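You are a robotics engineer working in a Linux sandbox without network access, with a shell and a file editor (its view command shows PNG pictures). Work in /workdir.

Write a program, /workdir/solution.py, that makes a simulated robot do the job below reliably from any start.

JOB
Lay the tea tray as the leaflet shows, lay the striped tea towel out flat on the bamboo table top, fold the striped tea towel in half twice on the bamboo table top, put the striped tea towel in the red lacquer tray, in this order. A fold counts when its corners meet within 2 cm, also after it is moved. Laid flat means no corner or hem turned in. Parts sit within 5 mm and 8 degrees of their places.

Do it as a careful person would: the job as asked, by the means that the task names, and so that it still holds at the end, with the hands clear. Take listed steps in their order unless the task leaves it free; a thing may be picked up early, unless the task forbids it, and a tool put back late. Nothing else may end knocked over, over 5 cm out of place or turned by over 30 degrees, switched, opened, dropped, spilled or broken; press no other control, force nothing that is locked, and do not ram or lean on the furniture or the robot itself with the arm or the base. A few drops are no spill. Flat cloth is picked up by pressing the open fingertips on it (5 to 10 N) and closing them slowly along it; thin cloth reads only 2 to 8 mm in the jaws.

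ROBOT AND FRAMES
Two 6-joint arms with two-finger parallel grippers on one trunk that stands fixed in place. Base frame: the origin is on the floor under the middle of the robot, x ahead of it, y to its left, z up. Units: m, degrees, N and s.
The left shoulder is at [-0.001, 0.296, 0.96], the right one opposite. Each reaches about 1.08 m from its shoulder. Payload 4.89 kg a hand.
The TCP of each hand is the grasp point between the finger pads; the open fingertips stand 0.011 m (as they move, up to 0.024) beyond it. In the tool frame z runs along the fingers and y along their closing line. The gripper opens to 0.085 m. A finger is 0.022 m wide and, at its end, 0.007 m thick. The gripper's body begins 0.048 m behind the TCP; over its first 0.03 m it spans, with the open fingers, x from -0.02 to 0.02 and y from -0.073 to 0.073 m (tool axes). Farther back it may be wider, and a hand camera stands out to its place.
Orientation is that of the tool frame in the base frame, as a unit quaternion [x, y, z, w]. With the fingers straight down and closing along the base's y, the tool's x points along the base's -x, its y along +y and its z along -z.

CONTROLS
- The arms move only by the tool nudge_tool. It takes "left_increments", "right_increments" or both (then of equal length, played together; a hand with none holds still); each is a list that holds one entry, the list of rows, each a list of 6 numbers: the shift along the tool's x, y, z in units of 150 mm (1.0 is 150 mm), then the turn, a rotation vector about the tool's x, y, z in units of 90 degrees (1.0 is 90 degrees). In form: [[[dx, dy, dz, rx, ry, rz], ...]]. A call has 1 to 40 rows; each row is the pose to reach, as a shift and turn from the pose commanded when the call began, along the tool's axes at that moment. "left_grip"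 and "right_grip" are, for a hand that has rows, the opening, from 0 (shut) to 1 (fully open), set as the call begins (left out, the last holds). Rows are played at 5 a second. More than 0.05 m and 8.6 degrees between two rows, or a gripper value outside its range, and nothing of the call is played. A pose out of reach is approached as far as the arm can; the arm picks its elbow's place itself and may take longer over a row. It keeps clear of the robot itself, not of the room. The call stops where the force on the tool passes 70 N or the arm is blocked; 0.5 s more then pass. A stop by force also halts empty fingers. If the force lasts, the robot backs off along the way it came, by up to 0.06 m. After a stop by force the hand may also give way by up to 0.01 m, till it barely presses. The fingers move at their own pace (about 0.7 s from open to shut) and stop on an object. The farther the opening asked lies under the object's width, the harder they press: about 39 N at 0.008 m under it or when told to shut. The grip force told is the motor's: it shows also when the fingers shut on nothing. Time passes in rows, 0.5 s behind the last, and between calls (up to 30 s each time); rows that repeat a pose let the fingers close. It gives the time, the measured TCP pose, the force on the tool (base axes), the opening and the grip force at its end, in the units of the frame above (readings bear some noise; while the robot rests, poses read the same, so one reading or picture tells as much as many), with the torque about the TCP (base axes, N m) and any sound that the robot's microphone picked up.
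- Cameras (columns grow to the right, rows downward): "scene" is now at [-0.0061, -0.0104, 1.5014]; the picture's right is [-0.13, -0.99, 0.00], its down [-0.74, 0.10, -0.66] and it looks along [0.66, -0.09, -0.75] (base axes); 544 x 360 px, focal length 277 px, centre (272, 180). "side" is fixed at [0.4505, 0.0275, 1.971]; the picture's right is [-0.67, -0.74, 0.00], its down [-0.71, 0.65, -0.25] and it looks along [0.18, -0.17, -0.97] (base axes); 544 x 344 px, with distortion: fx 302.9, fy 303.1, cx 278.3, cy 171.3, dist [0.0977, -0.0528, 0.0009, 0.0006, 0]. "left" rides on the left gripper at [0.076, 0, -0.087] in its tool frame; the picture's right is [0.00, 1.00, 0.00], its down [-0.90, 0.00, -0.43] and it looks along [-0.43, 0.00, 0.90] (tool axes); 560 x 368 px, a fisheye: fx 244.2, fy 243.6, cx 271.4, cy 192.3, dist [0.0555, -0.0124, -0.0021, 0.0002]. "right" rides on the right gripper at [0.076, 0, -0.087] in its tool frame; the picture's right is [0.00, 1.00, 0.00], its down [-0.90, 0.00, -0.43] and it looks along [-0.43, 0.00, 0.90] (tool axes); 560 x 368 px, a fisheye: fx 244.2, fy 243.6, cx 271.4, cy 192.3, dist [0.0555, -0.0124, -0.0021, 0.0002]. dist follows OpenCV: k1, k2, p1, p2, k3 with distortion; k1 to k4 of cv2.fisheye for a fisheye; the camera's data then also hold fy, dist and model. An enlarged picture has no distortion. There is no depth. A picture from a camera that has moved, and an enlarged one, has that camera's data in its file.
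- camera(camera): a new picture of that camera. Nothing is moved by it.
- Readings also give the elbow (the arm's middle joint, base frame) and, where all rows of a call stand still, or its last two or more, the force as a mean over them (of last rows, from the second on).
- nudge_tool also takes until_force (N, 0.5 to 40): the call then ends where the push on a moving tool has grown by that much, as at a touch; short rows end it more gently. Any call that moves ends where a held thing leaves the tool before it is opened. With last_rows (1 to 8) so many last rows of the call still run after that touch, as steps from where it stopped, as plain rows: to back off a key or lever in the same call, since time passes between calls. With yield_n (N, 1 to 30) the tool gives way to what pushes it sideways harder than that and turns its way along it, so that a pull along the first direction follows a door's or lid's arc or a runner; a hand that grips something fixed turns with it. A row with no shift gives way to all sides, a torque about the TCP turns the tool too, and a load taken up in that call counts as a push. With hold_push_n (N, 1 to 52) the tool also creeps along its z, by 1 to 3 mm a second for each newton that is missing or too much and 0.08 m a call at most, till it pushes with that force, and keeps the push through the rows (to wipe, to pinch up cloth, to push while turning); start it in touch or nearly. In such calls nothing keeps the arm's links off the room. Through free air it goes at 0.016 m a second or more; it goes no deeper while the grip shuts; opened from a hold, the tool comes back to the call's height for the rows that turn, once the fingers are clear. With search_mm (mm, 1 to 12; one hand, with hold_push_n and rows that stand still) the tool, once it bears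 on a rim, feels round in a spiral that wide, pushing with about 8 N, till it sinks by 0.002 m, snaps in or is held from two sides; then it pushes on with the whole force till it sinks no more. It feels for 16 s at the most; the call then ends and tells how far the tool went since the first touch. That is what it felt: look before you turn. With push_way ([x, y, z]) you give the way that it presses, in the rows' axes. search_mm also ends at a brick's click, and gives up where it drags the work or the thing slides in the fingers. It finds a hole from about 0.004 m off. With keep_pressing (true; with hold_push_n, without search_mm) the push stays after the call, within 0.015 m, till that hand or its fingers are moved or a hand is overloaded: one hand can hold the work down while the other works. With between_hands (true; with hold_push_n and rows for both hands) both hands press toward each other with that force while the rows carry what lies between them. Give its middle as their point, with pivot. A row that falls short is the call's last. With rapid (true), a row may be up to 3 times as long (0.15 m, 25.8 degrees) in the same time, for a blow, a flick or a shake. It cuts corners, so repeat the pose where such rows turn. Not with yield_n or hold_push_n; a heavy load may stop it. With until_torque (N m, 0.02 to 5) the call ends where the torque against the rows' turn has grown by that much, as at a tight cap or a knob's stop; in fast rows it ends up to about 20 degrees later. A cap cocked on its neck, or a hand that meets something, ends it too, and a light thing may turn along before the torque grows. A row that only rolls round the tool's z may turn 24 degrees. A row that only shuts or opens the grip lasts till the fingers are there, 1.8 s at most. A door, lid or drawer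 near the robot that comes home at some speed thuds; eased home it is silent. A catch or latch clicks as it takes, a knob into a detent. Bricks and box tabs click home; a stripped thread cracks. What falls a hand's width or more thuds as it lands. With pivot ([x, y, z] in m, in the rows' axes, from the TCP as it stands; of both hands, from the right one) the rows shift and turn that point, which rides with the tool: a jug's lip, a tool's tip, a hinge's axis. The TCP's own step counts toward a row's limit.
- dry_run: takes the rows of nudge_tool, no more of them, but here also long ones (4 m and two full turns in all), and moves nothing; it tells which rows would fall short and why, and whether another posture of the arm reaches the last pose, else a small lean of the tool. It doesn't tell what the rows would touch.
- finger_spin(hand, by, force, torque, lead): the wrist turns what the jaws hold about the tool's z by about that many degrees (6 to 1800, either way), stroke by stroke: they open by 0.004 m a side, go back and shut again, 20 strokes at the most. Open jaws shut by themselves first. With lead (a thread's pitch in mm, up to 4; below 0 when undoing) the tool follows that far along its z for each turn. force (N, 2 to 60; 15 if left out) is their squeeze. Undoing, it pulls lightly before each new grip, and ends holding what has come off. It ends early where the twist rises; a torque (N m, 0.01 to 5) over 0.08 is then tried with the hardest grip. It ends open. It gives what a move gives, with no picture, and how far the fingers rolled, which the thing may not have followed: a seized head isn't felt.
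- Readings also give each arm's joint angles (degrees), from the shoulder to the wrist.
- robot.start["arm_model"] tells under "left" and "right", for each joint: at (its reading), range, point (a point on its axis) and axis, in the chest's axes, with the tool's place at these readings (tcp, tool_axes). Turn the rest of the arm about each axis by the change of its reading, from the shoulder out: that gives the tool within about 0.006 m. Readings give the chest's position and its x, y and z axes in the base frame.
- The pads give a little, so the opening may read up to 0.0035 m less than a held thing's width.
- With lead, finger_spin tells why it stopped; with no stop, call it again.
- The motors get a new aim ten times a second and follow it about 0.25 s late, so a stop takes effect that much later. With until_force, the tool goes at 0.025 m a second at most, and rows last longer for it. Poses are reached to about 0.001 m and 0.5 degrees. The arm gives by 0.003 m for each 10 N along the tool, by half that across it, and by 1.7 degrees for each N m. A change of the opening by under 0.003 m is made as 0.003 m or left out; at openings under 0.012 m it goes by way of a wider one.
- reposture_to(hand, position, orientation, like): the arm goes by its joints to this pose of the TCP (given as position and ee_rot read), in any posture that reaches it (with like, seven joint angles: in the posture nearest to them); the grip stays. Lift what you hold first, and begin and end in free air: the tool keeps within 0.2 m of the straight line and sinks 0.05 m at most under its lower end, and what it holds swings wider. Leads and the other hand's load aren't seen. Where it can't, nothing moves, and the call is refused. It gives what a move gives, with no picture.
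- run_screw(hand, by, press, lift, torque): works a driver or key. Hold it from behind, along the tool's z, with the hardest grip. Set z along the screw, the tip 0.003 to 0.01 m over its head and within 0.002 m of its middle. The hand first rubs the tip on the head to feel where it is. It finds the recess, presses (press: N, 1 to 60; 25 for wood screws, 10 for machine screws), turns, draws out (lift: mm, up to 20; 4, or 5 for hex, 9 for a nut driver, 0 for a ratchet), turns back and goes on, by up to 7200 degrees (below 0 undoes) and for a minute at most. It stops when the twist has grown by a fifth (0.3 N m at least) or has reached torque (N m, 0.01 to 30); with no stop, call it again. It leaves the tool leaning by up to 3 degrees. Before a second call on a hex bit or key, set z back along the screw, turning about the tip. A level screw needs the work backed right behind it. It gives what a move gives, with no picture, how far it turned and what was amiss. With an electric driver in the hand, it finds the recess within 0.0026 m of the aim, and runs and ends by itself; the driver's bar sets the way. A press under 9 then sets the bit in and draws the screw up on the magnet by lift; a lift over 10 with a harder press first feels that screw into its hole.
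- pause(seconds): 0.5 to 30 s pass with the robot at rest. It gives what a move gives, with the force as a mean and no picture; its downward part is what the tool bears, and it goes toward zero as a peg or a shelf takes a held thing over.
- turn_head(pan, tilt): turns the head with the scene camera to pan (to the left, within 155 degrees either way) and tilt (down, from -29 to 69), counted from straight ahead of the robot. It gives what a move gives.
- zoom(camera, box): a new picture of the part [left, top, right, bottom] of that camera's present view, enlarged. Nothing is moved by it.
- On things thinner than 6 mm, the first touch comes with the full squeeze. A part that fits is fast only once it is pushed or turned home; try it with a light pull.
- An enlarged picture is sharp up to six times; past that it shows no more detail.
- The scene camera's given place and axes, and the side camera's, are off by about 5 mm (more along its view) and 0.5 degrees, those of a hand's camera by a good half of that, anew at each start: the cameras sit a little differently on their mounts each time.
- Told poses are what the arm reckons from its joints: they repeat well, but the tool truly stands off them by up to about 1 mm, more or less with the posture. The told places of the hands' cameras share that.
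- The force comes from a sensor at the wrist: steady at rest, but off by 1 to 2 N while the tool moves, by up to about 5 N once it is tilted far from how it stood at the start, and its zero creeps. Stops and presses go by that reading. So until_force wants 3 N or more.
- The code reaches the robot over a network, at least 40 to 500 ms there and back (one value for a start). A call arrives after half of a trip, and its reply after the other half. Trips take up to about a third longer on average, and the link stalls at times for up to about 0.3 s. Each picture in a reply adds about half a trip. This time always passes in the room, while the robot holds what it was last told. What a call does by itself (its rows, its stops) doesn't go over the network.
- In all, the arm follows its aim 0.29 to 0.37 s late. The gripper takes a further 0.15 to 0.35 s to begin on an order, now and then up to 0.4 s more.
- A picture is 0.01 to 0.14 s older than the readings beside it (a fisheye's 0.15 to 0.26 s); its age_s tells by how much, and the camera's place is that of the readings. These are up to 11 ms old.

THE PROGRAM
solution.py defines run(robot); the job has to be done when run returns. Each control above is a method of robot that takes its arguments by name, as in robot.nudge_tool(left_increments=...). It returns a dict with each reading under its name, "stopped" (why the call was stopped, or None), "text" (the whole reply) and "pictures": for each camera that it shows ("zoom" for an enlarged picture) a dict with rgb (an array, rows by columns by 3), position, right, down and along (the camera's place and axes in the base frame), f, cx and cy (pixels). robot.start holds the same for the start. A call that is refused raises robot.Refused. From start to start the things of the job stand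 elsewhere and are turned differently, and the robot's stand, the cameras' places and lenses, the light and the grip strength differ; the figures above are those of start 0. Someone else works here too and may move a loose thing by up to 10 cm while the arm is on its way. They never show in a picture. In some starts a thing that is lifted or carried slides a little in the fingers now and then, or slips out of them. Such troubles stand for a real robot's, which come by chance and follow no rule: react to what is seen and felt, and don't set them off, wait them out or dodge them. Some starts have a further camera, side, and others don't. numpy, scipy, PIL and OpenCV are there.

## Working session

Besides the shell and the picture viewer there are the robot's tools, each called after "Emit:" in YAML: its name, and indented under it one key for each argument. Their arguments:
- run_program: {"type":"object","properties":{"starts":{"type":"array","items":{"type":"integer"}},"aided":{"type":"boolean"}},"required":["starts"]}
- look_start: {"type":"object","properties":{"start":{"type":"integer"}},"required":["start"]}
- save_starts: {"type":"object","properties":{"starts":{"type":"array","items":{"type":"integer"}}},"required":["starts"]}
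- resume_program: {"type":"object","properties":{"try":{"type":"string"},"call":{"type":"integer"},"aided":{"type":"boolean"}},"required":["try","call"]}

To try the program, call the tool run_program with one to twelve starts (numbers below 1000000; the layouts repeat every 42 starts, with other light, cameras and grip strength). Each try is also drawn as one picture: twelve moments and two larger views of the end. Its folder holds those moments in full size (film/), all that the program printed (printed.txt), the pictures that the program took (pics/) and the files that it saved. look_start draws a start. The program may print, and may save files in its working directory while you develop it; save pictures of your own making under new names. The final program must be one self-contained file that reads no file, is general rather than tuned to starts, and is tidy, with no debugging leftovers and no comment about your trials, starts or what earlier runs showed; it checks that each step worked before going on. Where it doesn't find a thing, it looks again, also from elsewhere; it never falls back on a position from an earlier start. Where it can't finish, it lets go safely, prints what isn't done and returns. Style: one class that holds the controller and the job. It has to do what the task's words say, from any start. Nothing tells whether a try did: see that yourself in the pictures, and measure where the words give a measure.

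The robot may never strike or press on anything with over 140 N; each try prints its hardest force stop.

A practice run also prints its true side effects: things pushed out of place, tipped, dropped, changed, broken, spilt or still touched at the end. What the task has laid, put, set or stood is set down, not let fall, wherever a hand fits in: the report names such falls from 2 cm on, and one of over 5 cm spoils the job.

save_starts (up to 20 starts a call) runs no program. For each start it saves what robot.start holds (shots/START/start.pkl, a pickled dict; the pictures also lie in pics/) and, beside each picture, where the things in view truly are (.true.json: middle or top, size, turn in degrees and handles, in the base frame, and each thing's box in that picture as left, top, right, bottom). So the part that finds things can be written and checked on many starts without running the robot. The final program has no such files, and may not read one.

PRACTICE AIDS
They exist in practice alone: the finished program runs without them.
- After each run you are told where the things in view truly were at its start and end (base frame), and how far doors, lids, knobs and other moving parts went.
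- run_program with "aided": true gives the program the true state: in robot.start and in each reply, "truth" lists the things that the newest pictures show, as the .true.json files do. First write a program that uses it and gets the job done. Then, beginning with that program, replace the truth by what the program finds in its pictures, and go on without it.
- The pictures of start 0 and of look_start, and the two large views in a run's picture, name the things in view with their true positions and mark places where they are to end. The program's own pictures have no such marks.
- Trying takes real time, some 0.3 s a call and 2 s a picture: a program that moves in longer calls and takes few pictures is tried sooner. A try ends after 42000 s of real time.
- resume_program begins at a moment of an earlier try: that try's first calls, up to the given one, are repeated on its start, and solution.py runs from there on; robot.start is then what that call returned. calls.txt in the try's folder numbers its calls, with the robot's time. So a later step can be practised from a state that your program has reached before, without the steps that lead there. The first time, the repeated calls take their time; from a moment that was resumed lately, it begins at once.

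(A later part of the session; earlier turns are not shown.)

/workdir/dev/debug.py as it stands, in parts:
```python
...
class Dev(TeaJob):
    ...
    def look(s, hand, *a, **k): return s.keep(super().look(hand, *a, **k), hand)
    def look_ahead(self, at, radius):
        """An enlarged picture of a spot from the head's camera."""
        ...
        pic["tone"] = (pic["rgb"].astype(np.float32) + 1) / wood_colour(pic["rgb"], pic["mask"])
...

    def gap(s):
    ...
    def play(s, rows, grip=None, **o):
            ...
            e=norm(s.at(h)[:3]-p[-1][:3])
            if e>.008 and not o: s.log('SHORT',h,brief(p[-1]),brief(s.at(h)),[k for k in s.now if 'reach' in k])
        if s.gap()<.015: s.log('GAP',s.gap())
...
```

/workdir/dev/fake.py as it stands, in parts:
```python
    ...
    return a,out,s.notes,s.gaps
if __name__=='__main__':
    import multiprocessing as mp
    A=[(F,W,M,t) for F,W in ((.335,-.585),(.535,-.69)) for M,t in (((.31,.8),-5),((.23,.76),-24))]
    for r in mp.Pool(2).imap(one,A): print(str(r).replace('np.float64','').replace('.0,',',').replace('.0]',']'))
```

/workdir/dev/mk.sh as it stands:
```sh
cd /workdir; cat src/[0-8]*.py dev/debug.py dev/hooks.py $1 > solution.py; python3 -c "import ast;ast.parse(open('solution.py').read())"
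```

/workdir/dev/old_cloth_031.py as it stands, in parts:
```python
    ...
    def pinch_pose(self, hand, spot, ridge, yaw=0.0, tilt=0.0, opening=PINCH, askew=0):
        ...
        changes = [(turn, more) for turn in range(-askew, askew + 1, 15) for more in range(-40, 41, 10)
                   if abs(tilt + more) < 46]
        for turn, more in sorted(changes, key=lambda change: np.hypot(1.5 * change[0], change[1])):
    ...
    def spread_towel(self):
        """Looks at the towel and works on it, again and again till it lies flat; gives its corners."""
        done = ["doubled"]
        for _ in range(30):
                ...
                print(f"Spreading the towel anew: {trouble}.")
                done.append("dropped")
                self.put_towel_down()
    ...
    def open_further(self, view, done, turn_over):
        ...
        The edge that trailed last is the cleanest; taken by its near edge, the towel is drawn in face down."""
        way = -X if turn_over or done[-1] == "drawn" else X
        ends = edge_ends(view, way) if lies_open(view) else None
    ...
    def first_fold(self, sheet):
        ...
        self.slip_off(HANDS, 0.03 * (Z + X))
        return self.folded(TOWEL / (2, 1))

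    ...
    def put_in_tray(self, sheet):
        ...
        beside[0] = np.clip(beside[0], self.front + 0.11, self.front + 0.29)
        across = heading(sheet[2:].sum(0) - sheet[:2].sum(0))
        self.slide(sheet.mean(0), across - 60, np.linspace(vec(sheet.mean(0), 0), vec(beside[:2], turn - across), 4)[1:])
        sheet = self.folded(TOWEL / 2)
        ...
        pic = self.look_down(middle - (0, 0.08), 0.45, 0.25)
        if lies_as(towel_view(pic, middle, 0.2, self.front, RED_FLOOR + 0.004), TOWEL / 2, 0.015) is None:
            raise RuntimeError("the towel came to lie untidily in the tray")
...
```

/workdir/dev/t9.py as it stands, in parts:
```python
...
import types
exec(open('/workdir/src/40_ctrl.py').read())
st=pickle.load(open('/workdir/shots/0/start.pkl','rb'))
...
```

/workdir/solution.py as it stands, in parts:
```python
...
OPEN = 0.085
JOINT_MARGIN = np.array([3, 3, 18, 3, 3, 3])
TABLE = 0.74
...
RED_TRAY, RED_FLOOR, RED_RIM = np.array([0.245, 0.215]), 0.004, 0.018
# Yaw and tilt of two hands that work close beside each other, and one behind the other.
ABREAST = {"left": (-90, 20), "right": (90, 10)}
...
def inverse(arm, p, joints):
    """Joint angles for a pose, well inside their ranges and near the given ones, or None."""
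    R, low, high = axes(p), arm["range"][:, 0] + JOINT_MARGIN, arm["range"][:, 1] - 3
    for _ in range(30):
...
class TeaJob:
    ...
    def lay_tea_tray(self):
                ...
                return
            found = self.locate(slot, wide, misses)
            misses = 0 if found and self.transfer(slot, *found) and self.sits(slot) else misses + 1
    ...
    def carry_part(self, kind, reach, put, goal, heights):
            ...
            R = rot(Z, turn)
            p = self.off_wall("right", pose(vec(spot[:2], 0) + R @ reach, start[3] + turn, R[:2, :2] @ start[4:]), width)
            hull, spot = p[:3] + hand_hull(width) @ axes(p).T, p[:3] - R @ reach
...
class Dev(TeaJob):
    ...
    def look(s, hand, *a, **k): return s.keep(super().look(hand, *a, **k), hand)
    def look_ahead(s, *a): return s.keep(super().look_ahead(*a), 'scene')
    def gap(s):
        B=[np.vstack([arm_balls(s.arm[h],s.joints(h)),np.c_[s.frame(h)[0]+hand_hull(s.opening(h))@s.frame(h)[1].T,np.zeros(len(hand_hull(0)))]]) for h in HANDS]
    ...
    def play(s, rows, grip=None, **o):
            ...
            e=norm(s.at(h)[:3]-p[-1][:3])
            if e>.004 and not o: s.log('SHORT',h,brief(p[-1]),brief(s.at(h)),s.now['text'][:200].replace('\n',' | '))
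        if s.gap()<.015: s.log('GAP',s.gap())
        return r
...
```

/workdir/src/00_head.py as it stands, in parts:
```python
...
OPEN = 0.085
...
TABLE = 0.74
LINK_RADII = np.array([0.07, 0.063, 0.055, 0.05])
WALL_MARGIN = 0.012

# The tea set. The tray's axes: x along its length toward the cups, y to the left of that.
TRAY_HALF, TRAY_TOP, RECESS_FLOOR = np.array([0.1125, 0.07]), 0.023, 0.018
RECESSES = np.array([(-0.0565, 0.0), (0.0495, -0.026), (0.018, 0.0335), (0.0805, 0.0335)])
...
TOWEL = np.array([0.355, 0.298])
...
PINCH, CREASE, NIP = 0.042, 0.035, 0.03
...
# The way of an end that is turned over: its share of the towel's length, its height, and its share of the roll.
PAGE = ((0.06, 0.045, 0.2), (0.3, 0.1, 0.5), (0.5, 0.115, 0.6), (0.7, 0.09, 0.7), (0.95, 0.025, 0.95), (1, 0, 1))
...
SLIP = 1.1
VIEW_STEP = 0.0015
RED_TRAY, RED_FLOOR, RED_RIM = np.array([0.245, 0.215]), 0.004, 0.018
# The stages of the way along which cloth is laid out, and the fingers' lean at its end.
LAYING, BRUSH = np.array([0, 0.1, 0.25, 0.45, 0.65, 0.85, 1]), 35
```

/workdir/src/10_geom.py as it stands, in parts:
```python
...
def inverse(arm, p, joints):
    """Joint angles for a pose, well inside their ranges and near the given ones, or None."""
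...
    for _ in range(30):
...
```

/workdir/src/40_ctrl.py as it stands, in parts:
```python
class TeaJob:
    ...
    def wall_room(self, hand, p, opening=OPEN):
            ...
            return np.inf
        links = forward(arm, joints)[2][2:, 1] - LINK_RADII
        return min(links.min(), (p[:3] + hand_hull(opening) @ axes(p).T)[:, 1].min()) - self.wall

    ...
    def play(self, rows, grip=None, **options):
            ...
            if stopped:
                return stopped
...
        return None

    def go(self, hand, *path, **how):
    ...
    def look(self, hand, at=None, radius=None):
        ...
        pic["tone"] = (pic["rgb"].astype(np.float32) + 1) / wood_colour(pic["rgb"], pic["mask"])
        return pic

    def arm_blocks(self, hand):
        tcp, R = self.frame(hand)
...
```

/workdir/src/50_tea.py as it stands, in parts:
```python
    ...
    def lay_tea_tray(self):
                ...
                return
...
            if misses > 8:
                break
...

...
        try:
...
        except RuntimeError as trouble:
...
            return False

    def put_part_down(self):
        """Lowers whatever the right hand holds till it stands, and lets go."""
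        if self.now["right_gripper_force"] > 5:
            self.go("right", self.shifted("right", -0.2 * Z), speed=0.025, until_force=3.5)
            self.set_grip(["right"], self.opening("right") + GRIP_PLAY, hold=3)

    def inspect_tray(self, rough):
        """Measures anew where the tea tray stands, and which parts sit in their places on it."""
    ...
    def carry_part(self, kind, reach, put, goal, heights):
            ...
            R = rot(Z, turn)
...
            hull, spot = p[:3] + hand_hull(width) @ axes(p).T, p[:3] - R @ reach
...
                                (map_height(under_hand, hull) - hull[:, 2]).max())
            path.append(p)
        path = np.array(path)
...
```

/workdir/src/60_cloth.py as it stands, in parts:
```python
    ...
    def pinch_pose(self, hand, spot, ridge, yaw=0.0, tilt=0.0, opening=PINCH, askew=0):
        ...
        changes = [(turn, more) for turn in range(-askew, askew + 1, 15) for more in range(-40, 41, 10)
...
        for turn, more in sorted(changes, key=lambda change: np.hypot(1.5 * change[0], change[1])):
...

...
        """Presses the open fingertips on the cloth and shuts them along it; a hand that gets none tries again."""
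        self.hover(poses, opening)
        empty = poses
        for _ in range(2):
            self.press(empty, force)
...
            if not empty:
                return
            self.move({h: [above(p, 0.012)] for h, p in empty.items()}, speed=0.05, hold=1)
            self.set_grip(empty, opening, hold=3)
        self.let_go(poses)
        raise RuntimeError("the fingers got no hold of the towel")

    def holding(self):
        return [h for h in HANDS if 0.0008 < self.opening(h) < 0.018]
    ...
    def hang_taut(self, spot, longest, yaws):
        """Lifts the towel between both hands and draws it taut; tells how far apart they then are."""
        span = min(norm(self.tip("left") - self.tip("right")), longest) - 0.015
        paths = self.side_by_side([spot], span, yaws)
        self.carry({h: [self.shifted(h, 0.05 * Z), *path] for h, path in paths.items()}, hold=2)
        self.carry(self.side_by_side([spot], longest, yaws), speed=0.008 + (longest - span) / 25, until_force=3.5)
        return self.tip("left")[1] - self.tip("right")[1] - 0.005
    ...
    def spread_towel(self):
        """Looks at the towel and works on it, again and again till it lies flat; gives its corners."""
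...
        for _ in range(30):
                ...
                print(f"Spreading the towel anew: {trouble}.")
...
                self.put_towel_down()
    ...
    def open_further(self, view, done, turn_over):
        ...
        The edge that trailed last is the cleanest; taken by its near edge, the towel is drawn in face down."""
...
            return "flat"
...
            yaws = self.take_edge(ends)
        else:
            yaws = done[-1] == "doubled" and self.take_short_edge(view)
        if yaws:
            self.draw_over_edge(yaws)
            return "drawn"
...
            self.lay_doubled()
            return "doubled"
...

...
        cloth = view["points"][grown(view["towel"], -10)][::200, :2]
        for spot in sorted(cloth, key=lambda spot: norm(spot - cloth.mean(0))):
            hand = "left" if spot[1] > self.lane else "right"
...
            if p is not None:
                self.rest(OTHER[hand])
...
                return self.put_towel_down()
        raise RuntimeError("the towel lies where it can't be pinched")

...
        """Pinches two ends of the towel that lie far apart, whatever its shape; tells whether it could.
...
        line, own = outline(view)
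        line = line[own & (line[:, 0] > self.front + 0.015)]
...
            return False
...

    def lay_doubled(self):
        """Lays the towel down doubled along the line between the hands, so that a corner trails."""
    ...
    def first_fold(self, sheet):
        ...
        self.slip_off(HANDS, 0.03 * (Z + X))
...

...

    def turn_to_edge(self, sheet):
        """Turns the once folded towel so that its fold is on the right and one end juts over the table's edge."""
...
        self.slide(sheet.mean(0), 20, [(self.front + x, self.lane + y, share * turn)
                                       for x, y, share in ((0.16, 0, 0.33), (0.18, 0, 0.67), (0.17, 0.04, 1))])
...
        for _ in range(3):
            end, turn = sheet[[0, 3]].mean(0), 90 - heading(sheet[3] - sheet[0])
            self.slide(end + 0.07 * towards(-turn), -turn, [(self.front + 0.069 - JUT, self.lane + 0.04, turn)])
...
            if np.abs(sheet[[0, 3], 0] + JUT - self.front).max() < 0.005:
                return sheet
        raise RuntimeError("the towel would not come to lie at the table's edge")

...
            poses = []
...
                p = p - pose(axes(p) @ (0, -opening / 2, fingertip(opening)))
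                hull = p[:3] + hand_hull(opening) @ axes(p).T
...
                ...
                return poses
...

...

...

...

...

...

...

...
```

```bash
cd /workdir/dev; cp ../src/60_cloth.py old_cloth_031.py; python3 - <<'E'
from ed import *
rep('00_head.py','JOINT_MARGIN = np.array([3, 3, 18, 3, 3, 3])','JOINT_MARGINS = np.array([(3, -3), (3, -3), (18, -5.5), (3, -3), (3, -3), (3, -3)])')
sub('00_head.py','# Yaw and tilt of two hands','# The stages of the way','')
sub('00_head.py','# How far an end juts','# The way of an end','''# How far an end juts over the table's edge; the heading of the fingers that take it, and their yaw once it is turned.
JUT, SCOOP, TURNED = 0.021, {"left": -70, "right": 87}, {"left": -5, "right": -163}
''')
rep('10_geom.py','R, low, high = axes(p), arm["range"][:, 0] + JOINT_MARGIN, arm["range"][:, 1] - 3','R, (low, high) = axes(p), (arm["range"] + JOINT_MARGINS).T')
s=open('../src/40_ctrl.py').read(); i=s.index('    def look_ahead'); j=s.index('    def arm_blocks')
la=s[i:j]; open('../src/40_ctrl.py','w').write(s[:i]+s[j:])
d=open('debug.py').read()
d=d.replace("    def look_ahead(s, *a): return s.keep(super().look_ahead(*a), 'scene')\n",la.replace('        return pic\n',"        return self.keep(pic,'scene')\n")).replace("if e>.004 and not o","if e>.008 and not o").replace(",s.now['text'][:200].replace('\\n',' | '))",",[k for k in s.now if 'reach' in k])")
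open('debug.py','w').write(d)
rep('40_ctrl.py','''                return stopped
        return None
''','''                return stopped
            if not options and any(norm((self.at(h) - poses[part[-1]])[:3]) > 0.025 for h, poses in rows.items()):
                return "out of reach"
        return None
''')
# tea
sub('50_tea.py','            p = self.off_wall("right", pose(vec(spot[:2], 0)','            path.append(p)','''            p = pose(vec(spot[:2], TABLE) + R @ reach, start[3] + turn, R[:2, :2] @ start[4:])
            p = self.off_wall("right", p, width)
            hull, spot = p[:3] + hand_hull(width) @ axes(p).T, p[:3] - R @ reach
            p[2] += 0.012 + max(map_height(under_part, spot) - TABLE, map_height(under_limbs, spot) - TABLE,
                                (map_height(under_hand, hull) - hull[:, 2]).max())
''')
sub('50_tea.py','            found = self.locate(slot, wide, misses)','            if misses > 8','''            misses = 0 if self.set_part(slot, wide, misses) else misses + 1
''')
rep('50_tea.py','''    def inspect_tray(''','''    def set_part(self, slot, wide, attempt):
        try:
            found = self.locate(slot, wide, attempt)
            return found and self.transfer(slot, *found) and self.sits(slot)
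        except RuntimeError as trouble:
            print(f"Taking the {PLACES[slot][0]} anew: {trouble}.")
            self.put_part_down()
            return False

    def put_part_down(self):
        """Lowers whatever the right hand holds till it stands, and lets go."""
        if self.now["right_gripper_force"] > 5:
            self.go("right", self.shifted("right", -0.2 * Z), speed=0.025, until_force=3.5)
            self.set_grip(["right"], self.opening("right") + GRIP_PLAY, hold=3)

    def inspect_tray(''')
f='60_cloth.py'
sub(f,'    def put_part_down','    def work','')
rep(f,'if abs(tilt + more) < 46]','if abs(tilt + more) < 46 and abs(yaw + turn) < 170]')
sub(f,'    def pinch(self','    def holding','''    def pinch(self, poses, opening=PINCH, force=8):
        """Presses the open fingertips on the cloth and shuts them along it; a hand that gets none tries again."""
        self.hover(poses, opening)
        empty = poses
        for _ in range(2):
            self.press(empty, force)
            self.set_grip(empty, 0, hold=5, hold_push_n=force)
            empty = {h: p for h, p in empty.items() if h not in self.holding()}
            if not empty:
                return
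            self.move({h: [above(p, 0.012)] for h, p in empty.items()}, speed=0.05, hold=1)
            self.set_grip(empty, opening, hold=3)
        self.let_go(poses)
        raise RuntimeError("the fingers got no hold of the towel")

''')
rep(f,'done = ["doubled"]','done = ["heaped"]')
sub(f,'        way = -X if turn_over','    def lay_doubled','''        drawn = done[-1] == "drawn"
        ends = edge_ends(view, -X if drawn or turn_over else X) if lies_open(view) else None
        whole = ends and norm(ends["left"][0] - ends["right"][0]) > TOWEL[1] - (0.05 if drawn else 0.025)
        if whole and drawn:
            self.lay_flat(self.take_edge(ends))
            return "flat"
        if whole and done[-4:].count("flat") < 2:
            yaws = self.take_edge(ends)
        else:
            yaws = done[-1] == "doubled" and self.take_short_edge(view)
        if yaws:
            self.draw_over_edge(yaws)
            return "drawn"
        if done[-5:].count("doubled") < 5 and self.take_ends(view, trailed=done[-1] == "doubled"):
            self.lay_doubled()
            return "doubled"
        self.shake_out(view)
        return "heaped"

    def shake_out(self, view):
        """Lifts the towel by its top layer, so that its folds fall open, and lays it on the free strip."""
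        cloth = view["points"][grown(view["towel"], -10)][::200, :2]
        for spot in sorted(cloth, key=lambda spot: norm(spot - cloth.mean(0))):
            hand = "left" if spot[1] > self.lane else "right"
            p = self.pinch_pose(hand, spot, 0, opening=CREASE, askew=90)
            if p is not None:
                self.rest(OTHER[hand])
                self.pinch({hand: p}, CREASE)
                return self.put_towel_down()
        raise RuntimeError("the towel lies where it can't be pinched")

    def take_ends(self, view, trailed):
        """Pinches two ends of the towel that lie far apart, whatever its shape; tells whether it could.
        The end that has trailed is a corner, so it is one of the two if it can be."""
        line, own = outline(view)
        line = line[own & (line[:, 0] > self.front + 0.015)]
        if len(line) == 0:
            return False
        pairs = [(way, way - 180) for way in range(30, 166, 15)] + trailed * [(-10, -100), (100, 10)]
        pairs = [(max(ways) - min(ways), {h: end_of(view, line, towards(way)) for h, way in zip(HANDS, ways)})
                 for ways in pairs]
        for _, ends in sorted(pairs, key=lambda pair: pair[0] / 500 - norm(pair[1]["left"][0] - pair[1]["right"][0])):
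            turn = wrap(heading(ends["left"][0] - ends["right"][0]) - 90)
            poses = {h: self.end_pose(h, *end, np.clip(turn - 75 * SIDE[h], -100, 100)) for h, end in ends.items()}
            if abs(turn) < 95 and self.can_take(poses):
                self.pinch(poses)
                return True
        return False

''')
rep(f,'done.append("dropped")','done.append("heaped")')
sub(f,'    def turn_to_edge','    def slip_off','''    def turn_to_edge(self, sheet):
        """Turns the once folded towel so that its fold is on the right and one end juts over the table's edge."""
        turn = -SLIP * heading(sheet[2:].sum(0) - sheet[:2].sum(0))
        self.slide(sheet.mean(0), 20, [(self.front + x, self.lane + y, share * turn)
                                       for x, y, share in ((0.16, 0, 0.33), (0.18, 0, 0.67), (0.17, 0.04, 1))])
        sheet = self.folded(HALVED[::-1])
        lengths = norm(sheet[[1, 2]] - sheet[[0, 3]])[:, None]
        for _ in range(3):
            end, turn = sheet[[0, 3]].mean(0), 90 - heading(sheet[3] - sheet[0])
            self.slide(end + 0.07 * towards(-turn), -turn, [(self.front + 0.069 - JUT, self.lane + 0.04, turn)])
            sheet = self.folded(HALVED[::-1], 0.04)
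            # The jutting end droops, so its corners are reckoned from the far ones.
            sheet[[0, 3]] = sheet[[1, 2]] + lengths * unit(sheet[0] + sheet[3] - sheet[1] - sheet[2])
            if np.abs(sheet[[0, 3], 0] + JUT - self.front).max() < 0.005:
                return sheet
        raise RuntimeError("the towel would not come to lie at the table's edge")

    def scoop_poses(self, hand, side):
        """The poses that lead the lower finger down beside a jutting corner, under it, and up with it."""
        for way in SCOOP[hand] - SIDE[hand] * np.arange(0, 25, 2):
            poses = []
            for inside, height, opening in SCOOPING:
                p = pose((self.front, side - inside * SIDE[hand], TABLE + height), way - 90, 45 * towards(way))
                p = p - pose(axes(p) @ (0, -opening / 2, fingertip(opening)))
                hull = p[:3] + hand_hull(opening) @ axes(p).T
                lowest = hull[hull[:, 2] < TABLE + 0.003]
                poses.append(p + pose((self.front - 0.002 - lowest[:, 0].max()) * X))
            if all(self.possible(hand, p, PINCH) for p in [above(poses[0], 0.06), *poses]):
                return poses
        raise RuntimeError(f"the {hand} hand can't reach under the towel's end")

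    def take_by_faces(self, corners):
        poses = {h: self.scoop_poses(h, corner[1]) for h, corner in corners.items()}
        self.travel({h: poses[h][0] for h in HANDS}, TABLE + 0.1, grip=SCOOPING[0][2])
        for stage, (_, _, opening) in enumerate(SCOOPING[1:], 1):
            if self.move({h: [poses[h][stage]] for h in HANDS}, speed=0.05, grip=opening, hold=stage - 1):
                raise RuntimeError("a hand was stopped at the table's edge")
        if len(self.holding()) < 2:
            raise RuntimeError("the fingers missed the towel's end")

    def second_fold(self, sheet):
        """Takes one end of the towel by its corners and turns it over like a page."""
        sheet = self.turn_to_edge(sheet)
        self.take_by_faces({"left": sheet[3], "right": sheet[0]})
        across = (self.tip("left") - self.tip("right")) / 2
        half, middle = norm(across) - 0.001, self.tip("left") - across
        goal = vec(sheet[1:3].mean(0) - (0.012, 0), TABLE + 0.006)
        far, paths = vec(unit(sheet[2] - sheet[1]), 0), {}
        for hand in HANDS:
            start, end = middle + SIDE[hand] * (half - 0.002) * unit(across), goal + SIDE[hand] * half * far
            held, last = self.at(hand)[3:], vec(TURNED[hand], 0, -BRUSH * SIDE[hand])
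            turns = [held + rolled * (last - held) for _, _, rolled in PAGE]
            paths[hand] = [self.leaned(hand, start + share * (end - start) + height * Z, turn[0], turn[1:], 0)
                           for (share, height, _), turn in zip(PAGE, turns)]
        self.carry(paths, speed=0.1, hold=1)
        self.set_grip(HANDS, 0.02, hold=4)
        self.move({h: [self.shifted(h, (0, 0.03 * SIDE[h], 0.008))] for h in HANDS}, speed=0.05)
        return self.folded(QUARTERED[::-1])

''')
rep(f,'return self.folded(TOWEL / (2, 1))','return self.folded(HALVED)')
sub(f,'        across = heading(sheet[2:].sum(0) - sheet[:2].sum(0))\n        self.slide','        track = ((-0.11','''        spin = SLIP * (turn - heading(sheet[2:].sum(0) - sheet[:2].sum(0)))
        self.slide(sheet.mean(0), 20, np.linspace(vec(sheet.mean(0), 0), vec(beside[:2], spin), 4)[1:])
        sheet = self.folded(QUARTERED)

        def leaning(spot, lean):
            return self.leaned("left", spot, turn, -lean * way[:2], 0)

        fold = heading(sheet[2] - sheet[3])
        spot = vec(sheet[2:].mean(0) - 0.006 * towards(fold + 90), TABLE + 0.001)
        self.rest("right")
        self.pinch({"left": self.leaned("left", spot, fold, 8 * towards(fold - 90), NIP)}, NIP, force=4)
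''')
rep(f,'RED_FLOOR + 0.004), TOWEL / 2,','RED_FLOOR + 0.004), QUARTERED,')
sub(f,'    def put_towel_away','    def work','''    def put_towel_away(self):
        for attempt in range(6):
            try:
                self.find_lane()
                if attempt:
                    self.shake_out(self.survey())
                return self.put_in_tray(self.second_fold(self.first_fold(self.spread_towel())))
            except RuntimeError as trouble:
                print(f"Beginning the towel anew: {trouble}.")
                self.put_towel_down()
        raise RuntimeError("the towel would not stay neatly folded")

''')
rep('00_head.py','PINCH, CREASE, NIP =','HALVED, QUARTERED = TOWEL / (2, 1), TOWEL / 2\nPINCH, CREASE, NIP =')
rep('00_head.py','# The way of an end that is turned over','''# The way of a finger under that end: how far inside the corner, how high over the table, and the opening.
SCOOPING = ((-0.005, 0, 0.06), (-0.005, -0.028, 0.06), (0.017, -0.028, 0.06), (0.017, -0.004, 0.03), (0.017, 0.005, 0))
# The way of an end that is turned over''')
rep('00_head.py','VIEW_STEP =','# Fingertips that turn the towel on the table have to turn this much farther than it.\nSLIP = 1.1\nVIEW_STEP =')
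E
cat > t32.py <<'E'
from fake import *
import fake as K
def two(a):
    s=fake(*a); F=s.front; s.trail=[]; c=rect(vec(F+.198,s.lane),TOWEL); out=None
    look=lambda:s.look_down(vec(F+.2,s.lane+.03),.47,.31); s.survey=look
    nxt=iter([rect(vec(F+.16,s.lane),HALVED),rect(vec(F+.17,s.lane+.04),HALVED[::-1]),rect(vec(F+.126,s.lane+.04),HALVED[::-1]),rect(vec(F+.2,s.lane+.04),TOWEL[::-1]/2),rect(s.red_tray[0]-.235*towards(a[3]+90),TOWEL/2,a[3])])
    s.folded=lambda *a:(look(),next(nxt))[1]; look()
    K.towel_view=K.lies_as=lambda *a:1
    try: s.put_in_tray(s.second_fold(s.first_fold(c)))
    except RuntimeError as e: out=traceback.format_exc()[-400:]
    return a,out,s.notes,s.gaps,[s.scoop_poses(h,s.lane+.04+.089*SIDE[h])[0][3]+90 for h in HANDS]
if __name__=='__main__':
    import multiprocessing as mp
    for r in mp.Pool(2).imap(two,[(.335,-.585,(.15,.765),0),(.535,-.69,(.25,.77),-19),(.335,-.69,(.23,.76),-24),(.535,-.585,(.15,.79),-5),(.38,-.585,(.31,.77),18),(.38,-.64,(.17,.76),2),(.485,-.64,(.3,.76),-3)]): print(str(r).replace('np.float64','').replace('.0,',',').replace('.0]',']'))
E
python3 t32.py
```

```text
((0.335, -0.585, (0.15, 0.765), 0), None, set(), {('room', 'right', 'second_fold', 'take_by_faces'): (0.003), ('body', 'left', 'second_fold', 'take_by_faces'): (0.857), ('room', 'left', 'second_fold', 'take_by_faces'): (0.01)}, [(-70.0), (103.0)])
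((0.535, -0.69, (0.25, 0.77), -19), None, set(), {('room', 'right', 'second_fold', 'take_by_faces'): (0.001), ('room', 'left', 'second_fold', 'take_by_faces'): (0.01)}, [(-70.0), (87.0)])
((0.335, -0.69, (0.23, 0.76), -24), None, set(), {('room', 'right', 'second_fold', 'take_by_faces'): (0.003), ('body', 'left', 'second_fold', 'take_by_faces'): (0.851), ('room', 'left', 'second_fold', 'take_by_faces'): (0.01), ('room', 'right', 'second_fold', 'move'): (0.009), ('room', 'right', 'second_fold', 'look_down'): (0.009)}, [(-70.0), (103.0)])
((0.535, -0.585, (0.15, 0.79), -5), None, set(), {('room', 'right', 'second_fold', 'take_by_faces'): (0.001), ('room', 'left', 'second_fold', 'take_by_faces'): (0.01)}, [(-70.0), (87.0)])
((0.38, -0.585, (0.31, 0.77), 18), None, set(), {('room', 'right', 'second_fold', 'take_by_faces'): (0.001), ('body', 'left', 'second_fold', 'take_by_faces'): (0.858), ('room', 'left', 'second_fold', 'take_by_faces'): (0.01)}, [(-70.0), (87.0)])
((0.38, -0.64, (0.17, 0.76), 2), None, set(), {('room', 'right', 'second_fold', 'take_by_faces'): (0.001), ('body', 'left', 'second_fold', 'take_by_faces'): (0.855), ('room', 'left', 'second_fold', 'take_by_faces'): (0.01)}, [(-70.0), (87.0)])
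((0.485, -0.64, (0.3, 0.76), -3), None, set(), {('room', 'right', 'second_fold', 'take_by_faces'): (0.001), ('room', 'left', 'second_fold', 'take_by_faces'): (0.01)}, [(-70.0), (87.0)])
```

```bash
cd /workdir/dev; python3 - <<'E'
from ed import *
rep('60_cloth.py','np.arange(0, 25, 2)','np.arange(0, 19, 2)')
rep('40_ctrl.py','''        links = forward(arm, joints)[2][2:, 1] - LINK_RADII
        return min(links.min(), (p''','''        points = forward(arm, joints)[2]
        if (points[4, ::2] < TRUNK).all():
            return None
        return min((points[2:, 1] - LINK_RADII).min(), (p''')
rep('00_head.py','WALL_MARGIN = 0.012\n','WALL_MARGIN = 0.012\n# The wrist has to stay ahead of this x or above this z, or it meets the trunk.\nTRUNK = (0.25, 0.865)\n')
E
python3 t32.py | sed "s/('room', '[a-z]*', 'second_fold', 'take_by_faces'): ([0-9.]*)//g"
```

```text
((0.335, -0.585, (0.15, 0.765), 0), None, set(), {, }, [(-80.0), (103.0)])
((0.535, -0.69, (0.25, 0.77), -19), None, set(), {, }, [(-70.0), (87.0)])multiprocessing.pool.RemoteTraceback: 
"""
Traceback (most recent call last):
  File "/workdir/dev/t32.py", line 11, in two
    return a,out,s.notes,s.gaps,[s.scoop_poses(h,s.lane+.04+.089*SIDE[h])[0][3]+90 for h in HANDS]
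                                 ~~~~~~~~~~~~~^^^^^^^^^^^^^^^^^^^^^^^^^^^
  File "job", line 813, in scoop_poses
RuntimeError: the left hand can't reach under the towel's end
"""

The above exception was the direct cause of the following exception:

Traceback (most recent call last):
  File "/workdir/dev/t32.py", line 14, in <module>
    for r in mp.Pool(2).imap(two,[(.335,-.585,(.15,.765),0),(.535,-.69,(.25,.77),-19),(.335,-.69,(.23,.76),-24),(.535,-.585,(.15,.79),-5),(.38,-.585,(.31,.77),18),(.38,-.64,(.17,.76),2),(.485,-.64,(.3,.76),-3)]): print(str(r).replace('np.float64','').replace('.0,',',').replace('.0]',']'))
             ~~~~~~~~~~~~~~~^^^^^^^^^^^^^^^^^^^^^^^^^^^^^^^^^^^^^^^^^^^^^^^^^^^^^^^^^^^^^^^^^^^^^^^^^^^^^^^^^^^^^^^^^^^^^^^^^^^^^^^^^^^^^^^^^^^^^^^^^^^^^^^^^^^^^^^^^^^^^^^^^^^^^^^^^^^^^^^^^^^^^^^^^^^^^^^^^^^^^^^
RuntimeError: the left hand can't reach under the towel's end
```

```bash
cd /workdir/dev; cat > t33.py <<'E'
from fake import *
for F,W in ((.335,-.69),(.38,-.64),(.43,-.59)):
  s=fake(F,W,(.23,.76),-24); print(F,W)
  for lean in (45,40):
    for way in (-70,-80,-88):
        p=pose((F-.015,s.lane+.112,TABLE-.028),way-90,lean*towards(way)); p=p-pose(axes(p)@(0,-.03,fingertip(.06)))
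        j=s.posture('left',p); print(lean,way,j,None if j is None else forward(s.arm['left'],j)[2][3:5].round(3).tolist())
E
python3 t33.py; grep -h SHORT ../runs/027_start4/log.txt ../runs/028_start4/log.txt | cut -c1-170 | head
```

```text
0.335 -0.69
45 -70 [  46.2718   48.7127  125.1235  216.304    73.4626 -107.269 ] [[0.305, 0.154, 0.851], [0.213, 0.066, 0.851]]
45 -80 [  43.0507   47.8722  124.9976  211.5004   64.8395 -118.0077] [[0.321, 0.167, 0.856], [0.234, 0.074, 0.856]]
45 -88 [  40.8779   47.0346  124.3755  205.641    58.784  -127.2919] [[0.335, 0.173, 0.862], [0.252, 0.077, 0.862]]
40 -70 [  47.2133   45.8042  123.8194  207.3476   75.5773 -107.8405] [[0.31, 0.14, 0.871], [0.217, 0.054, 0.871]]
40 -80 [  44.4484   45.1307  123.6149  203.0637   68.0473 -118.701 ] [[0.325, 0.151, 0.875], [0.236, 0.06, 0.875]]
40 -88 [  42.5506   44.4151  122.9997  197.8941   62.7313 -127.8916] [[0.337, 0.156, 0.881], [0.251, 0.063, 0.881]]
0.38 -0.64
45 -70 [  37.1885   47.8453  128.8511  216.7367   67.4641 -114.5116] [[0.325, 0.211, 0.854], [0.248, 0.109, 0.854]]
45 -80 [  34.1733   46.6488  128.3614  209.8803   59.5183 -126.0481] [[0.34, 0.222, 0.861], [0.269, 0.117, 0.861]]
45 -88 [  32.2565   45.4402  127.4593  202.2713   54.2303 -136.0784] [[0.353, 0.227, 0.869], [0.285, 0.119, 0.869]]
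40 -70 [  38.525    44.7051  127.5621  207.8549   70.3835 -115.1271] [[0.331, 0.196, 0.874], [0.252, 0.096, 0.874]]
40 -80 [  35.9083   43.7439  127.0194  201.8359   63.4261 -126.583 ] [[0.345, 0.205, 0.88], [0.27, 0.102, 0.88]]
40 -88 [  34.2074   42.773   126.1198  195.2535   58.7521 -136.3022] [[0.357, 0.21, 0.887], [0.286, 0.105, 0.887]]
0.43 -0.59
45 -70 [  27.5541   46.8301  130.7323  213.988    61.4882 -122.8913] [[0.346, 0.263, 0.859], [0.288, 0.15, 0.859]]
45 -80 [  24.9516   45.2647  129.7895  204.8597   54.5733 -135.3345] [[0.361, 0.272, 0.869], [0.308, 0.157, 0.869]]
45 -88 [  23.4223   43.7139  128.5056  195.4472   50.304  -146.0954] [[0.375, 0.276, 0.879], [0.325, 0.159, 0.879]]
40 -70 [  29.2514   43.6932  129.4196  205.5541   65.186  -123.4284] [[0.354, 0.248, 0.878], [0.292, 0.137, 0.878]]
40 -80 [  26.9555   42.4223  128.4602  197.6471   59.0866 -135.5206] [[0.368, 0.256, 0.887], [0.31, 0.143, 0.887]]
40 -88 [  25.5693   41.2441  127.2236  189.691    55.2529 -145.7239] [[0.38, 0.259, 0.895], [0.326, 0.145, 0.895]]
[157|349s|113] SHORT left [0.373, 0.006, 0.9647, -90.0, 0.0, 0.0] [0.3717, 0.0063, 0.9602, -89.8379, 0.0812, -0.0809] time_s: 349.0 | left_position: [0.3717, 0.0063, 0.96
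[186|418s|330] SHORT left [0.3801, 0.0155, 0.7423, -145.0, 34.4146, -49.1491] [0.3799, 0.0157, 0.8019, -144.9688, 34.304, -48.9163] time_s: 417.6 | left_position: [0.3799
[186|418s|330] SHORT right [0.441, -0.1959, 0.7981, 0.0, 0.0, 8.0] [0.442, -0.197, 0.8065, -0.0, 0.3439, 8.0243] time_s: 417.6 | left_position: [0.3799, 0.0157, 0.8019] |
[191|421s|337] SHORT left [0.4145, -0.0337, 0.7423, -145.0, 34.4146, -49.1491] [0.3811, 0.0148, 0.7998, -144.9688, 34.304, -48.9163] time_s: 420.9 | left_position: [0.381
[193|423s|341] SHORT left [0.4087, -0.0255, 0.7503, -145.0, 34.4146, -49.1491] [0.3811, 0.0139, 0.7998, -144.9688, 34.304, -48.9163] time_s: 422.8 | left_position: [0.381
[1|2s|3] SHORT left [0.5, 0.25, 1.05, 0.0, 0.0, 0.0] [0.5054, 0.2297, 1.0486, 0.0, 0.2292, -0.4584] time_s: 2.2 | left_position: [0.5054, 0.2297, 1.0486] | left_ee_rot: [
[1|2s|3] SHORT right [0.6, -0.45, 1.1, 0.0, 0.0, 0.0] [0.5844, -0.4388, 1.0926, 0.0, -0.2292, 0.2292] time_s: 2.2 | left_position: [0.5054, 0.2297, 1.0486] | left_ee_rot:
```

```bash
cd /workdir/dev; python3 - <<'E'
from ed import *
sub('00_head.py','# How far an end juts','# The way of a finger','''# How far an end juts over the table's edge; heading and lean of the fingers that take it; their yaw once it is turned.
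JUT, SCOOP, TURNED = 0.021, {"left": (-76, 40), "right": (87, 45)}, {"left": -5, "right": -163}
''')
rep('60_cloth.py','''        for way in SCOOP[hand] - SIDE[hand]''','''        best, lean = SCOOP[hand]
        for way in best - SIDE[hand]''')
rep('60_cloth.py','way - 90, 45 * towards(way))','way - 90, lean * towards(way))')
h=open('hooks.py').read()
if 'take_by_faces' not in h:
  h+='''def take_by_faces(s,c):
    s.log('JUT',brief({h:v[0]-s.front for h,v in c.items()}))
    try: TeaJob.take_by_faces(s,c)
    finally: peek(s,'faces',HANDS,.06)
Dev.take_by_faces=take_by_faces
'''
  open('hooks.py','w').write(h.replace("'fetch'","'shake_out'"))
E
python3 t32.py | sed "s/('room', '[a-z]*', 'second_fold', 'take_by_faces'): ([0-9.]*)//g"; cd ..; sh dev/mk.sh dev/e9.py
```

```text
((0.335, -0.585, (0.15, 0.765), 0), None, set(), {, }, [(-76.0), (103.0)])
((0.535, -0.69, (0.25, 0.77), -19), None, set(), {, }, [(-76.0), (87.0)])
((0.335, -0.69, (0.23, 0.76), -24), None, set(), {, , ('room', 'right', 'second_fold', 'move'): (0.009), ('room', 'right', 'second_fold', 'look_down'): (0.009)}, [(-76.0), (103.0)])
((0.535, -0.585, (0.15, 0.79), -5), None, set(), {, }, [(-76.0), (87.0)])
((0.38, -0.585, (0.31, 0.77), 18), None, set(), {, }, [(-76.0), (87.0)])
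((0.38, -0.64, (0.17, 0.76), 2), None, set(), {, }, [(-76.0), (87.0)])
((0.485, -0.64, (0.3, 0.76), -3), None, set(), {, }, [(-76.0), (87.0)])
```

```bash
cd /workdir; python3 -m pyflakes solution.py 2>&1 | head; cd dev; cat > t35.py <<'E'
from fake import *
n=0
for p in looks('025_start7','survey')[:5]+looks('025_start17','survey')[:4]+looks('025_start21','survey')[9:12]:
    st=pickle.load(open(sorted(glob.glob(p['file'].rsplit('/',1)[0]+'/state*.pkl'))[0],'rb'))
    s=fake(st['front'],st['wall'],st['red_tray'][0]-(st['front'],st['wall']),st['red_tray'][1])
    v=towel_view(p,vec(s.front+.2,s.lane+.03),.31,s.front)
    s.pinch=lambda ps,*a:print('   ',{h:(q-vec(s.front,s.lane,0,0,0,0))[[0,1,3]].round(2).tolist() for h,q in ps.items()})
    print(p['file'][14:],round(covered(v),2)); s.take_ends(v,False); s.take_ends(v,True)
E
python3 t35.py
```

```text
python3.13: No module named pyflakes
025_start7/look116.pkl 0.27
    {'left': [0.3, 0.04, -119.43], 'right': [0.29, -0.14, 76.88]}
    {'left': [0.3, 0.04, -119.43], 'right': [0.29, -0.14, 76.88]}
025_start7/look131.pkl 0.7
    {'left': [0.2, 0.16, -95.55], 'right': [0.04, -0.13, 47.29]}
    {'left': [0.28, -0.11, -22.78], 'right': [0.04, -0.13, 49.3]}
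025_start7/look146.pkl 0.49
    {'left': [0.07, 0.27, -75.94], 'right': [0.05, -0.13, 71.71]}
    {'left': [0.07, 0.27, -75.94], 'right': [0.05, -0.13, 71.71]}
025_start7/look161.pkl 0.49
    {'left': [0.03, 0.23, -59.44], 'right': [0.06, -0.18, 66.64]}
    {'left': [0.03, 0.23, -59.44], 'right': [0.21, 0.06, 16.29]}
025_start7/look176.pkl 0.48
    {'left': [0.04, 0.22, -61.78], 'right': [0.05, -0.18, 74.87]}
    {'left': [0.04, 0.22, -59.45], 'right': [0.22, 0.05, 13.22]}
025_start17/look101.pkl 0.24
    {'left': [0.29, 0.13, -129.79], 'right': [0.21, -0.03, 77.02]}
    {'left': [0.29, 0.1, -11.15], 'right': [0.21, -0.03, 79.06]}
025_start17/look117.pkl 0.22
    {'left': [0.22, 0.08, -147.28], 'right': [0.09, 0.01, 16.83]}
    {'left': [0.16, 0.11, -79.53], 'right': [0.24, 0.04, 158.43]}
025_start17/look132.pkl 0.2
    {'left': [0.08, 0.09, -77.96], 'right': [0.08, -0.08, 96.57]}
    {'left': [0.18, 0.02, -23.96], 'right': [0.08, -0.08, 78.72]}
025_start17/look147.pkl 0.2
    {'left': [0.07, 0.09, -68.59], 'right': [0.1, -0.08, 120.41]}
    {'left': [0.17, 0.01, -32.31], 'right': [0.07, -0.09, 57.99]}
025_start21/look236.pkl 0.36
    {'left': [0.06, 0.16, -52.63], 'right': [0.07, -0.16, 74.95]}
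    {'left': [0.06, 0.16, -52.63], 'right': [0.07, -0.16, 74.95]}
025_start21/look251.pkl 0.31
    {'left': [0.06, 0.16, -59.58], 'right': [0.07, -0.17, 61.3]}
    {'left': [0.06, 0.16, -59.58], 'right': [0.07, -0.17, 61.3]}
025_start21/look266.pkl 0.32
    {'left': [0.06, 0.16, -67.29], 'right': [0.05, -0.16, 52.74]}
    {'left': [0.06, 0.16, -67.29], 'right': [0.05, -0.16, 52.74]}
```

```bash
cd /workdir/dev; sed -i 's/pair\[0\] \/ 500/pair[0] \/ 300/' ../src/60_cloth.py; cat > t35.py <<'E'
from fake import *
n=0
for p in looks('025_start7','survey')[1:8]+looks('025_start17','survey')[2:4]+looks('025_start21','survey')[9:12]:
    st=pickle.load(open(sorted(glob.glob(p['file'].rsplit('/',1)[0]+'/state*.pkl'))[0],'rb'))
    s=fake(st['front'],st['wall'],st['red_tray'][0]-(st['front'],st['wall']),st['red_tray'][1])
    v=towel_view(p,vec(s.front+.2,s.lane+.03),.31,s.front)
    s.pinch=lambda ps,*a:0
    def ct(ps):
        print('   ',{h:None if q is None else (q-vec(s.front,s.lane,0,0,0,0))[[0,1,3,4,5]].round(2).tolist() for h,q in ps.items()},all(q is not None for q in ps.values()) and s.gap_between(ps).round(3)); return TeaJob.can_take(s,ps)
    s.can_take=ct
    print(p['file'][14:],round(covered(v),2)); s.take_ends(v,True)
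E
python3 t35.py
```

```text
025_start7/look131.pkl 0.7
    {'left': [0.28, -0.11, -22.78, 9.22, -3.87], 'right': [0.04, -0.13, 49.3, 6.52, 7.58]} 0.088
025_start7/look146.pkl 0.49
    {'left': [0.07, 0.27, -75.94, 2.43, -9.7], 'right': [0.21, 0.08, 17.94, 9.51, 3.08]} 0.132
025_start7/look161.pkl 0.49
    {'left': [0.03, 0.23, -59.44, 5.08, -8.61], 'right': [0.21, 0.06, 16.29, 9.6, 2.8]} 0.141
025_start7/look176.pkl 0.48
    {'left': [0.04, 0.22, -59.45, 5.08, -8.61], 'right': [0.22, 0.05, 13.22, 9.74, 2.29]} 0.138
025_start7/look191.pkl 0.47
    {'left': [0.22, 0.01, -12.23, 9.77, -2.12], 'right': [0.07, -0.17, 67.61, 3.81, 9.25]} 0.129
025_start7/look206.pkl 0.44
    {'left': [0.21, 0.04, -17.48, 9.54, -3.0], 'right': [0.05, -0.13, 70.75, 3.3, 9.44]} 0.128
025_start7/look221.pkl 0.43
    {'left': [0.21, 0.04, -18.18, 9.5, -3.12], 'right': [0.04, -0.12, 74.58, 2.66, 9.64]} 0.126
025_start17/look132.pkl 0.2
    {'left': [0.18, 0.02, -23.96, 9.14, -4.06], 'right': [0.08, -0.08, 78.72, 1.96, 9.81]} 0.045
025_start17/look147.pkl 0.2
    {'left': [0.17, 0.01, -32.31, 8.45, -5.35], 'right': [0.07, -0.09, 57.99, 5.3, 8.48]} 0.039
025_start21/look236.pkl 0.36
    {'left': [0.06, 0.16, -50.79, 6.32, -7.75], 'right': [0.15, 0.12, 26.51, 8.95, 4.46]} 0.01
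    {'left': [0.16, -0.13, -22.87, 9.21, -3.89], 'right': [0.07, -0.16, 68.81, 3.61, 9.32]} 0.0
    {'left': [0.06, 0.16, -52.63, 6.07, -7.95], 'right': [0.07, -0.16, 74.95, 2.6, 9.66]} 0.248
025_start21/look251.pkl 0.31
    {'left': [0.06, 0.16, -59.58, 5.06, -8.62], 'right': [0.15, 0.12, 25.43, 9.03, 4.29]} 0.005
    {'left': [0.15, -0.13, -25.24, 9.05, -4.26], 'right': [0.07, -0.17, 59.24, 5.11, 8.59]} -0.007
    {'left': [0.06, 0.16, -59.58, 5.06, -8.62], 'right': [0.07, -0.17, 61.3, 4.8, 8.77]} 0.247
025_start21/look266.pkl 0.32
    {'left': [0.14, -0.14, -29.15, 8.73, -4.87], 'right': [0.05, -0.16, 52.74, 6.05, 7.96]} -0.002
    {'left': [0.06, 0.16, -67.29, 3.86, -9.22], 'right': [0.14, 0.12, 26.4, 8.96, 4.45]} 0.001
    {'left': [0.06, 0.16, -67.29, 3.86, -9.22], 'right': [0.05, -0.16, 52.74, 6.05, 7.96]} 0.24
```

```bash
cd /workdir/dev; python3 - <<'E'
from ed import *
f='60_cloth.py'
rep(f,'[(-10, -100), (100, 10)]','[(15, -105), (105, -15)]')
rep(f,'pair[0] / 300','pair[0] / 200')
sub(f,'        span = min(norm(self.tip("left") - self.tip("right")), longest)','        self.carry(self.side_by_side([spot], longest','''        apart = self.tip("left") - self.tip("right")
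        span = np.clip(norm(apart), 0.14, longest) - 0.015
        halfway = (apart + span * Y) / 2
        bulge = pose((span * unit(halfway) - halfway) / 2)
        self.carry({h: [lifted, (lifted + end) / 2 + SIDE[h] * bulge, end]
                    for h, (end,) in self.side_by_side([spot], span, yaws).items()
                    for lifted in [self.shifted(h, 0.05 * Z)]}, hold=2)
''')
E
python3 t35.py | tail -8; cat > t36.py <<'E'
from fake import *
s=fake(.335,-.69,(.23,.76),-8); F=s.front; c=rect(vec(F+.198,s.lane),TOWEL)
for w,idx in ((-X,(3,0)),(X,(2,1))):
    ends={h:(c[i],-SIDE[h]*Y[:2],-w[:2]) for h,i in zip(HANDS,idx)}
    (s.lay_flat if w[0]<0 else s.draw_over_edge)(s.take_edge(ends)); s.look_down(vec(F+.2,s.lane+.03),.47,.31)
s.pinch({'left':pose((F+.18,s.lane+.02,.766),-24,(9,-4)),'right':pose((F+.08,s.lane-.08,.766),78,(2,10))}); s.lay_doubled(); print(s.notes,s.gaps)
E
python3 t36.py; cd ..; sh dev/mk.sh dev/e9.py
```

```text
025_start17/look147.pkl 0.2
    {'left': [0.17, 0.02, -17.86, 9.52, -3.07], 'right': [0.07, -0.09, 57.99, 5.3, 8.48]} 0.037
025_start21/look236.pkl 0.36
    {'left': [0.06, 0.16, -50.79, 6.32, -7.75], 'right': [0.16, -0.12, 157.13, -9.21, 3.89]} 0.213
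025_start21/look251.pkl 0.31
    {'left': [0.06, 0.16, -59.58, 5.06, -8.62], 'right': [0.14, -0.13, 154.76, -9.05, 4.26]} 0.222
025_start21/look266.pkl 0.32
    {'left': [0.06, 0.16, -67.29, 3.86, -9.22], 'right': [0.13, -0.13, 149.1, -8.58, 5.14]} 0.224
set() {}
```

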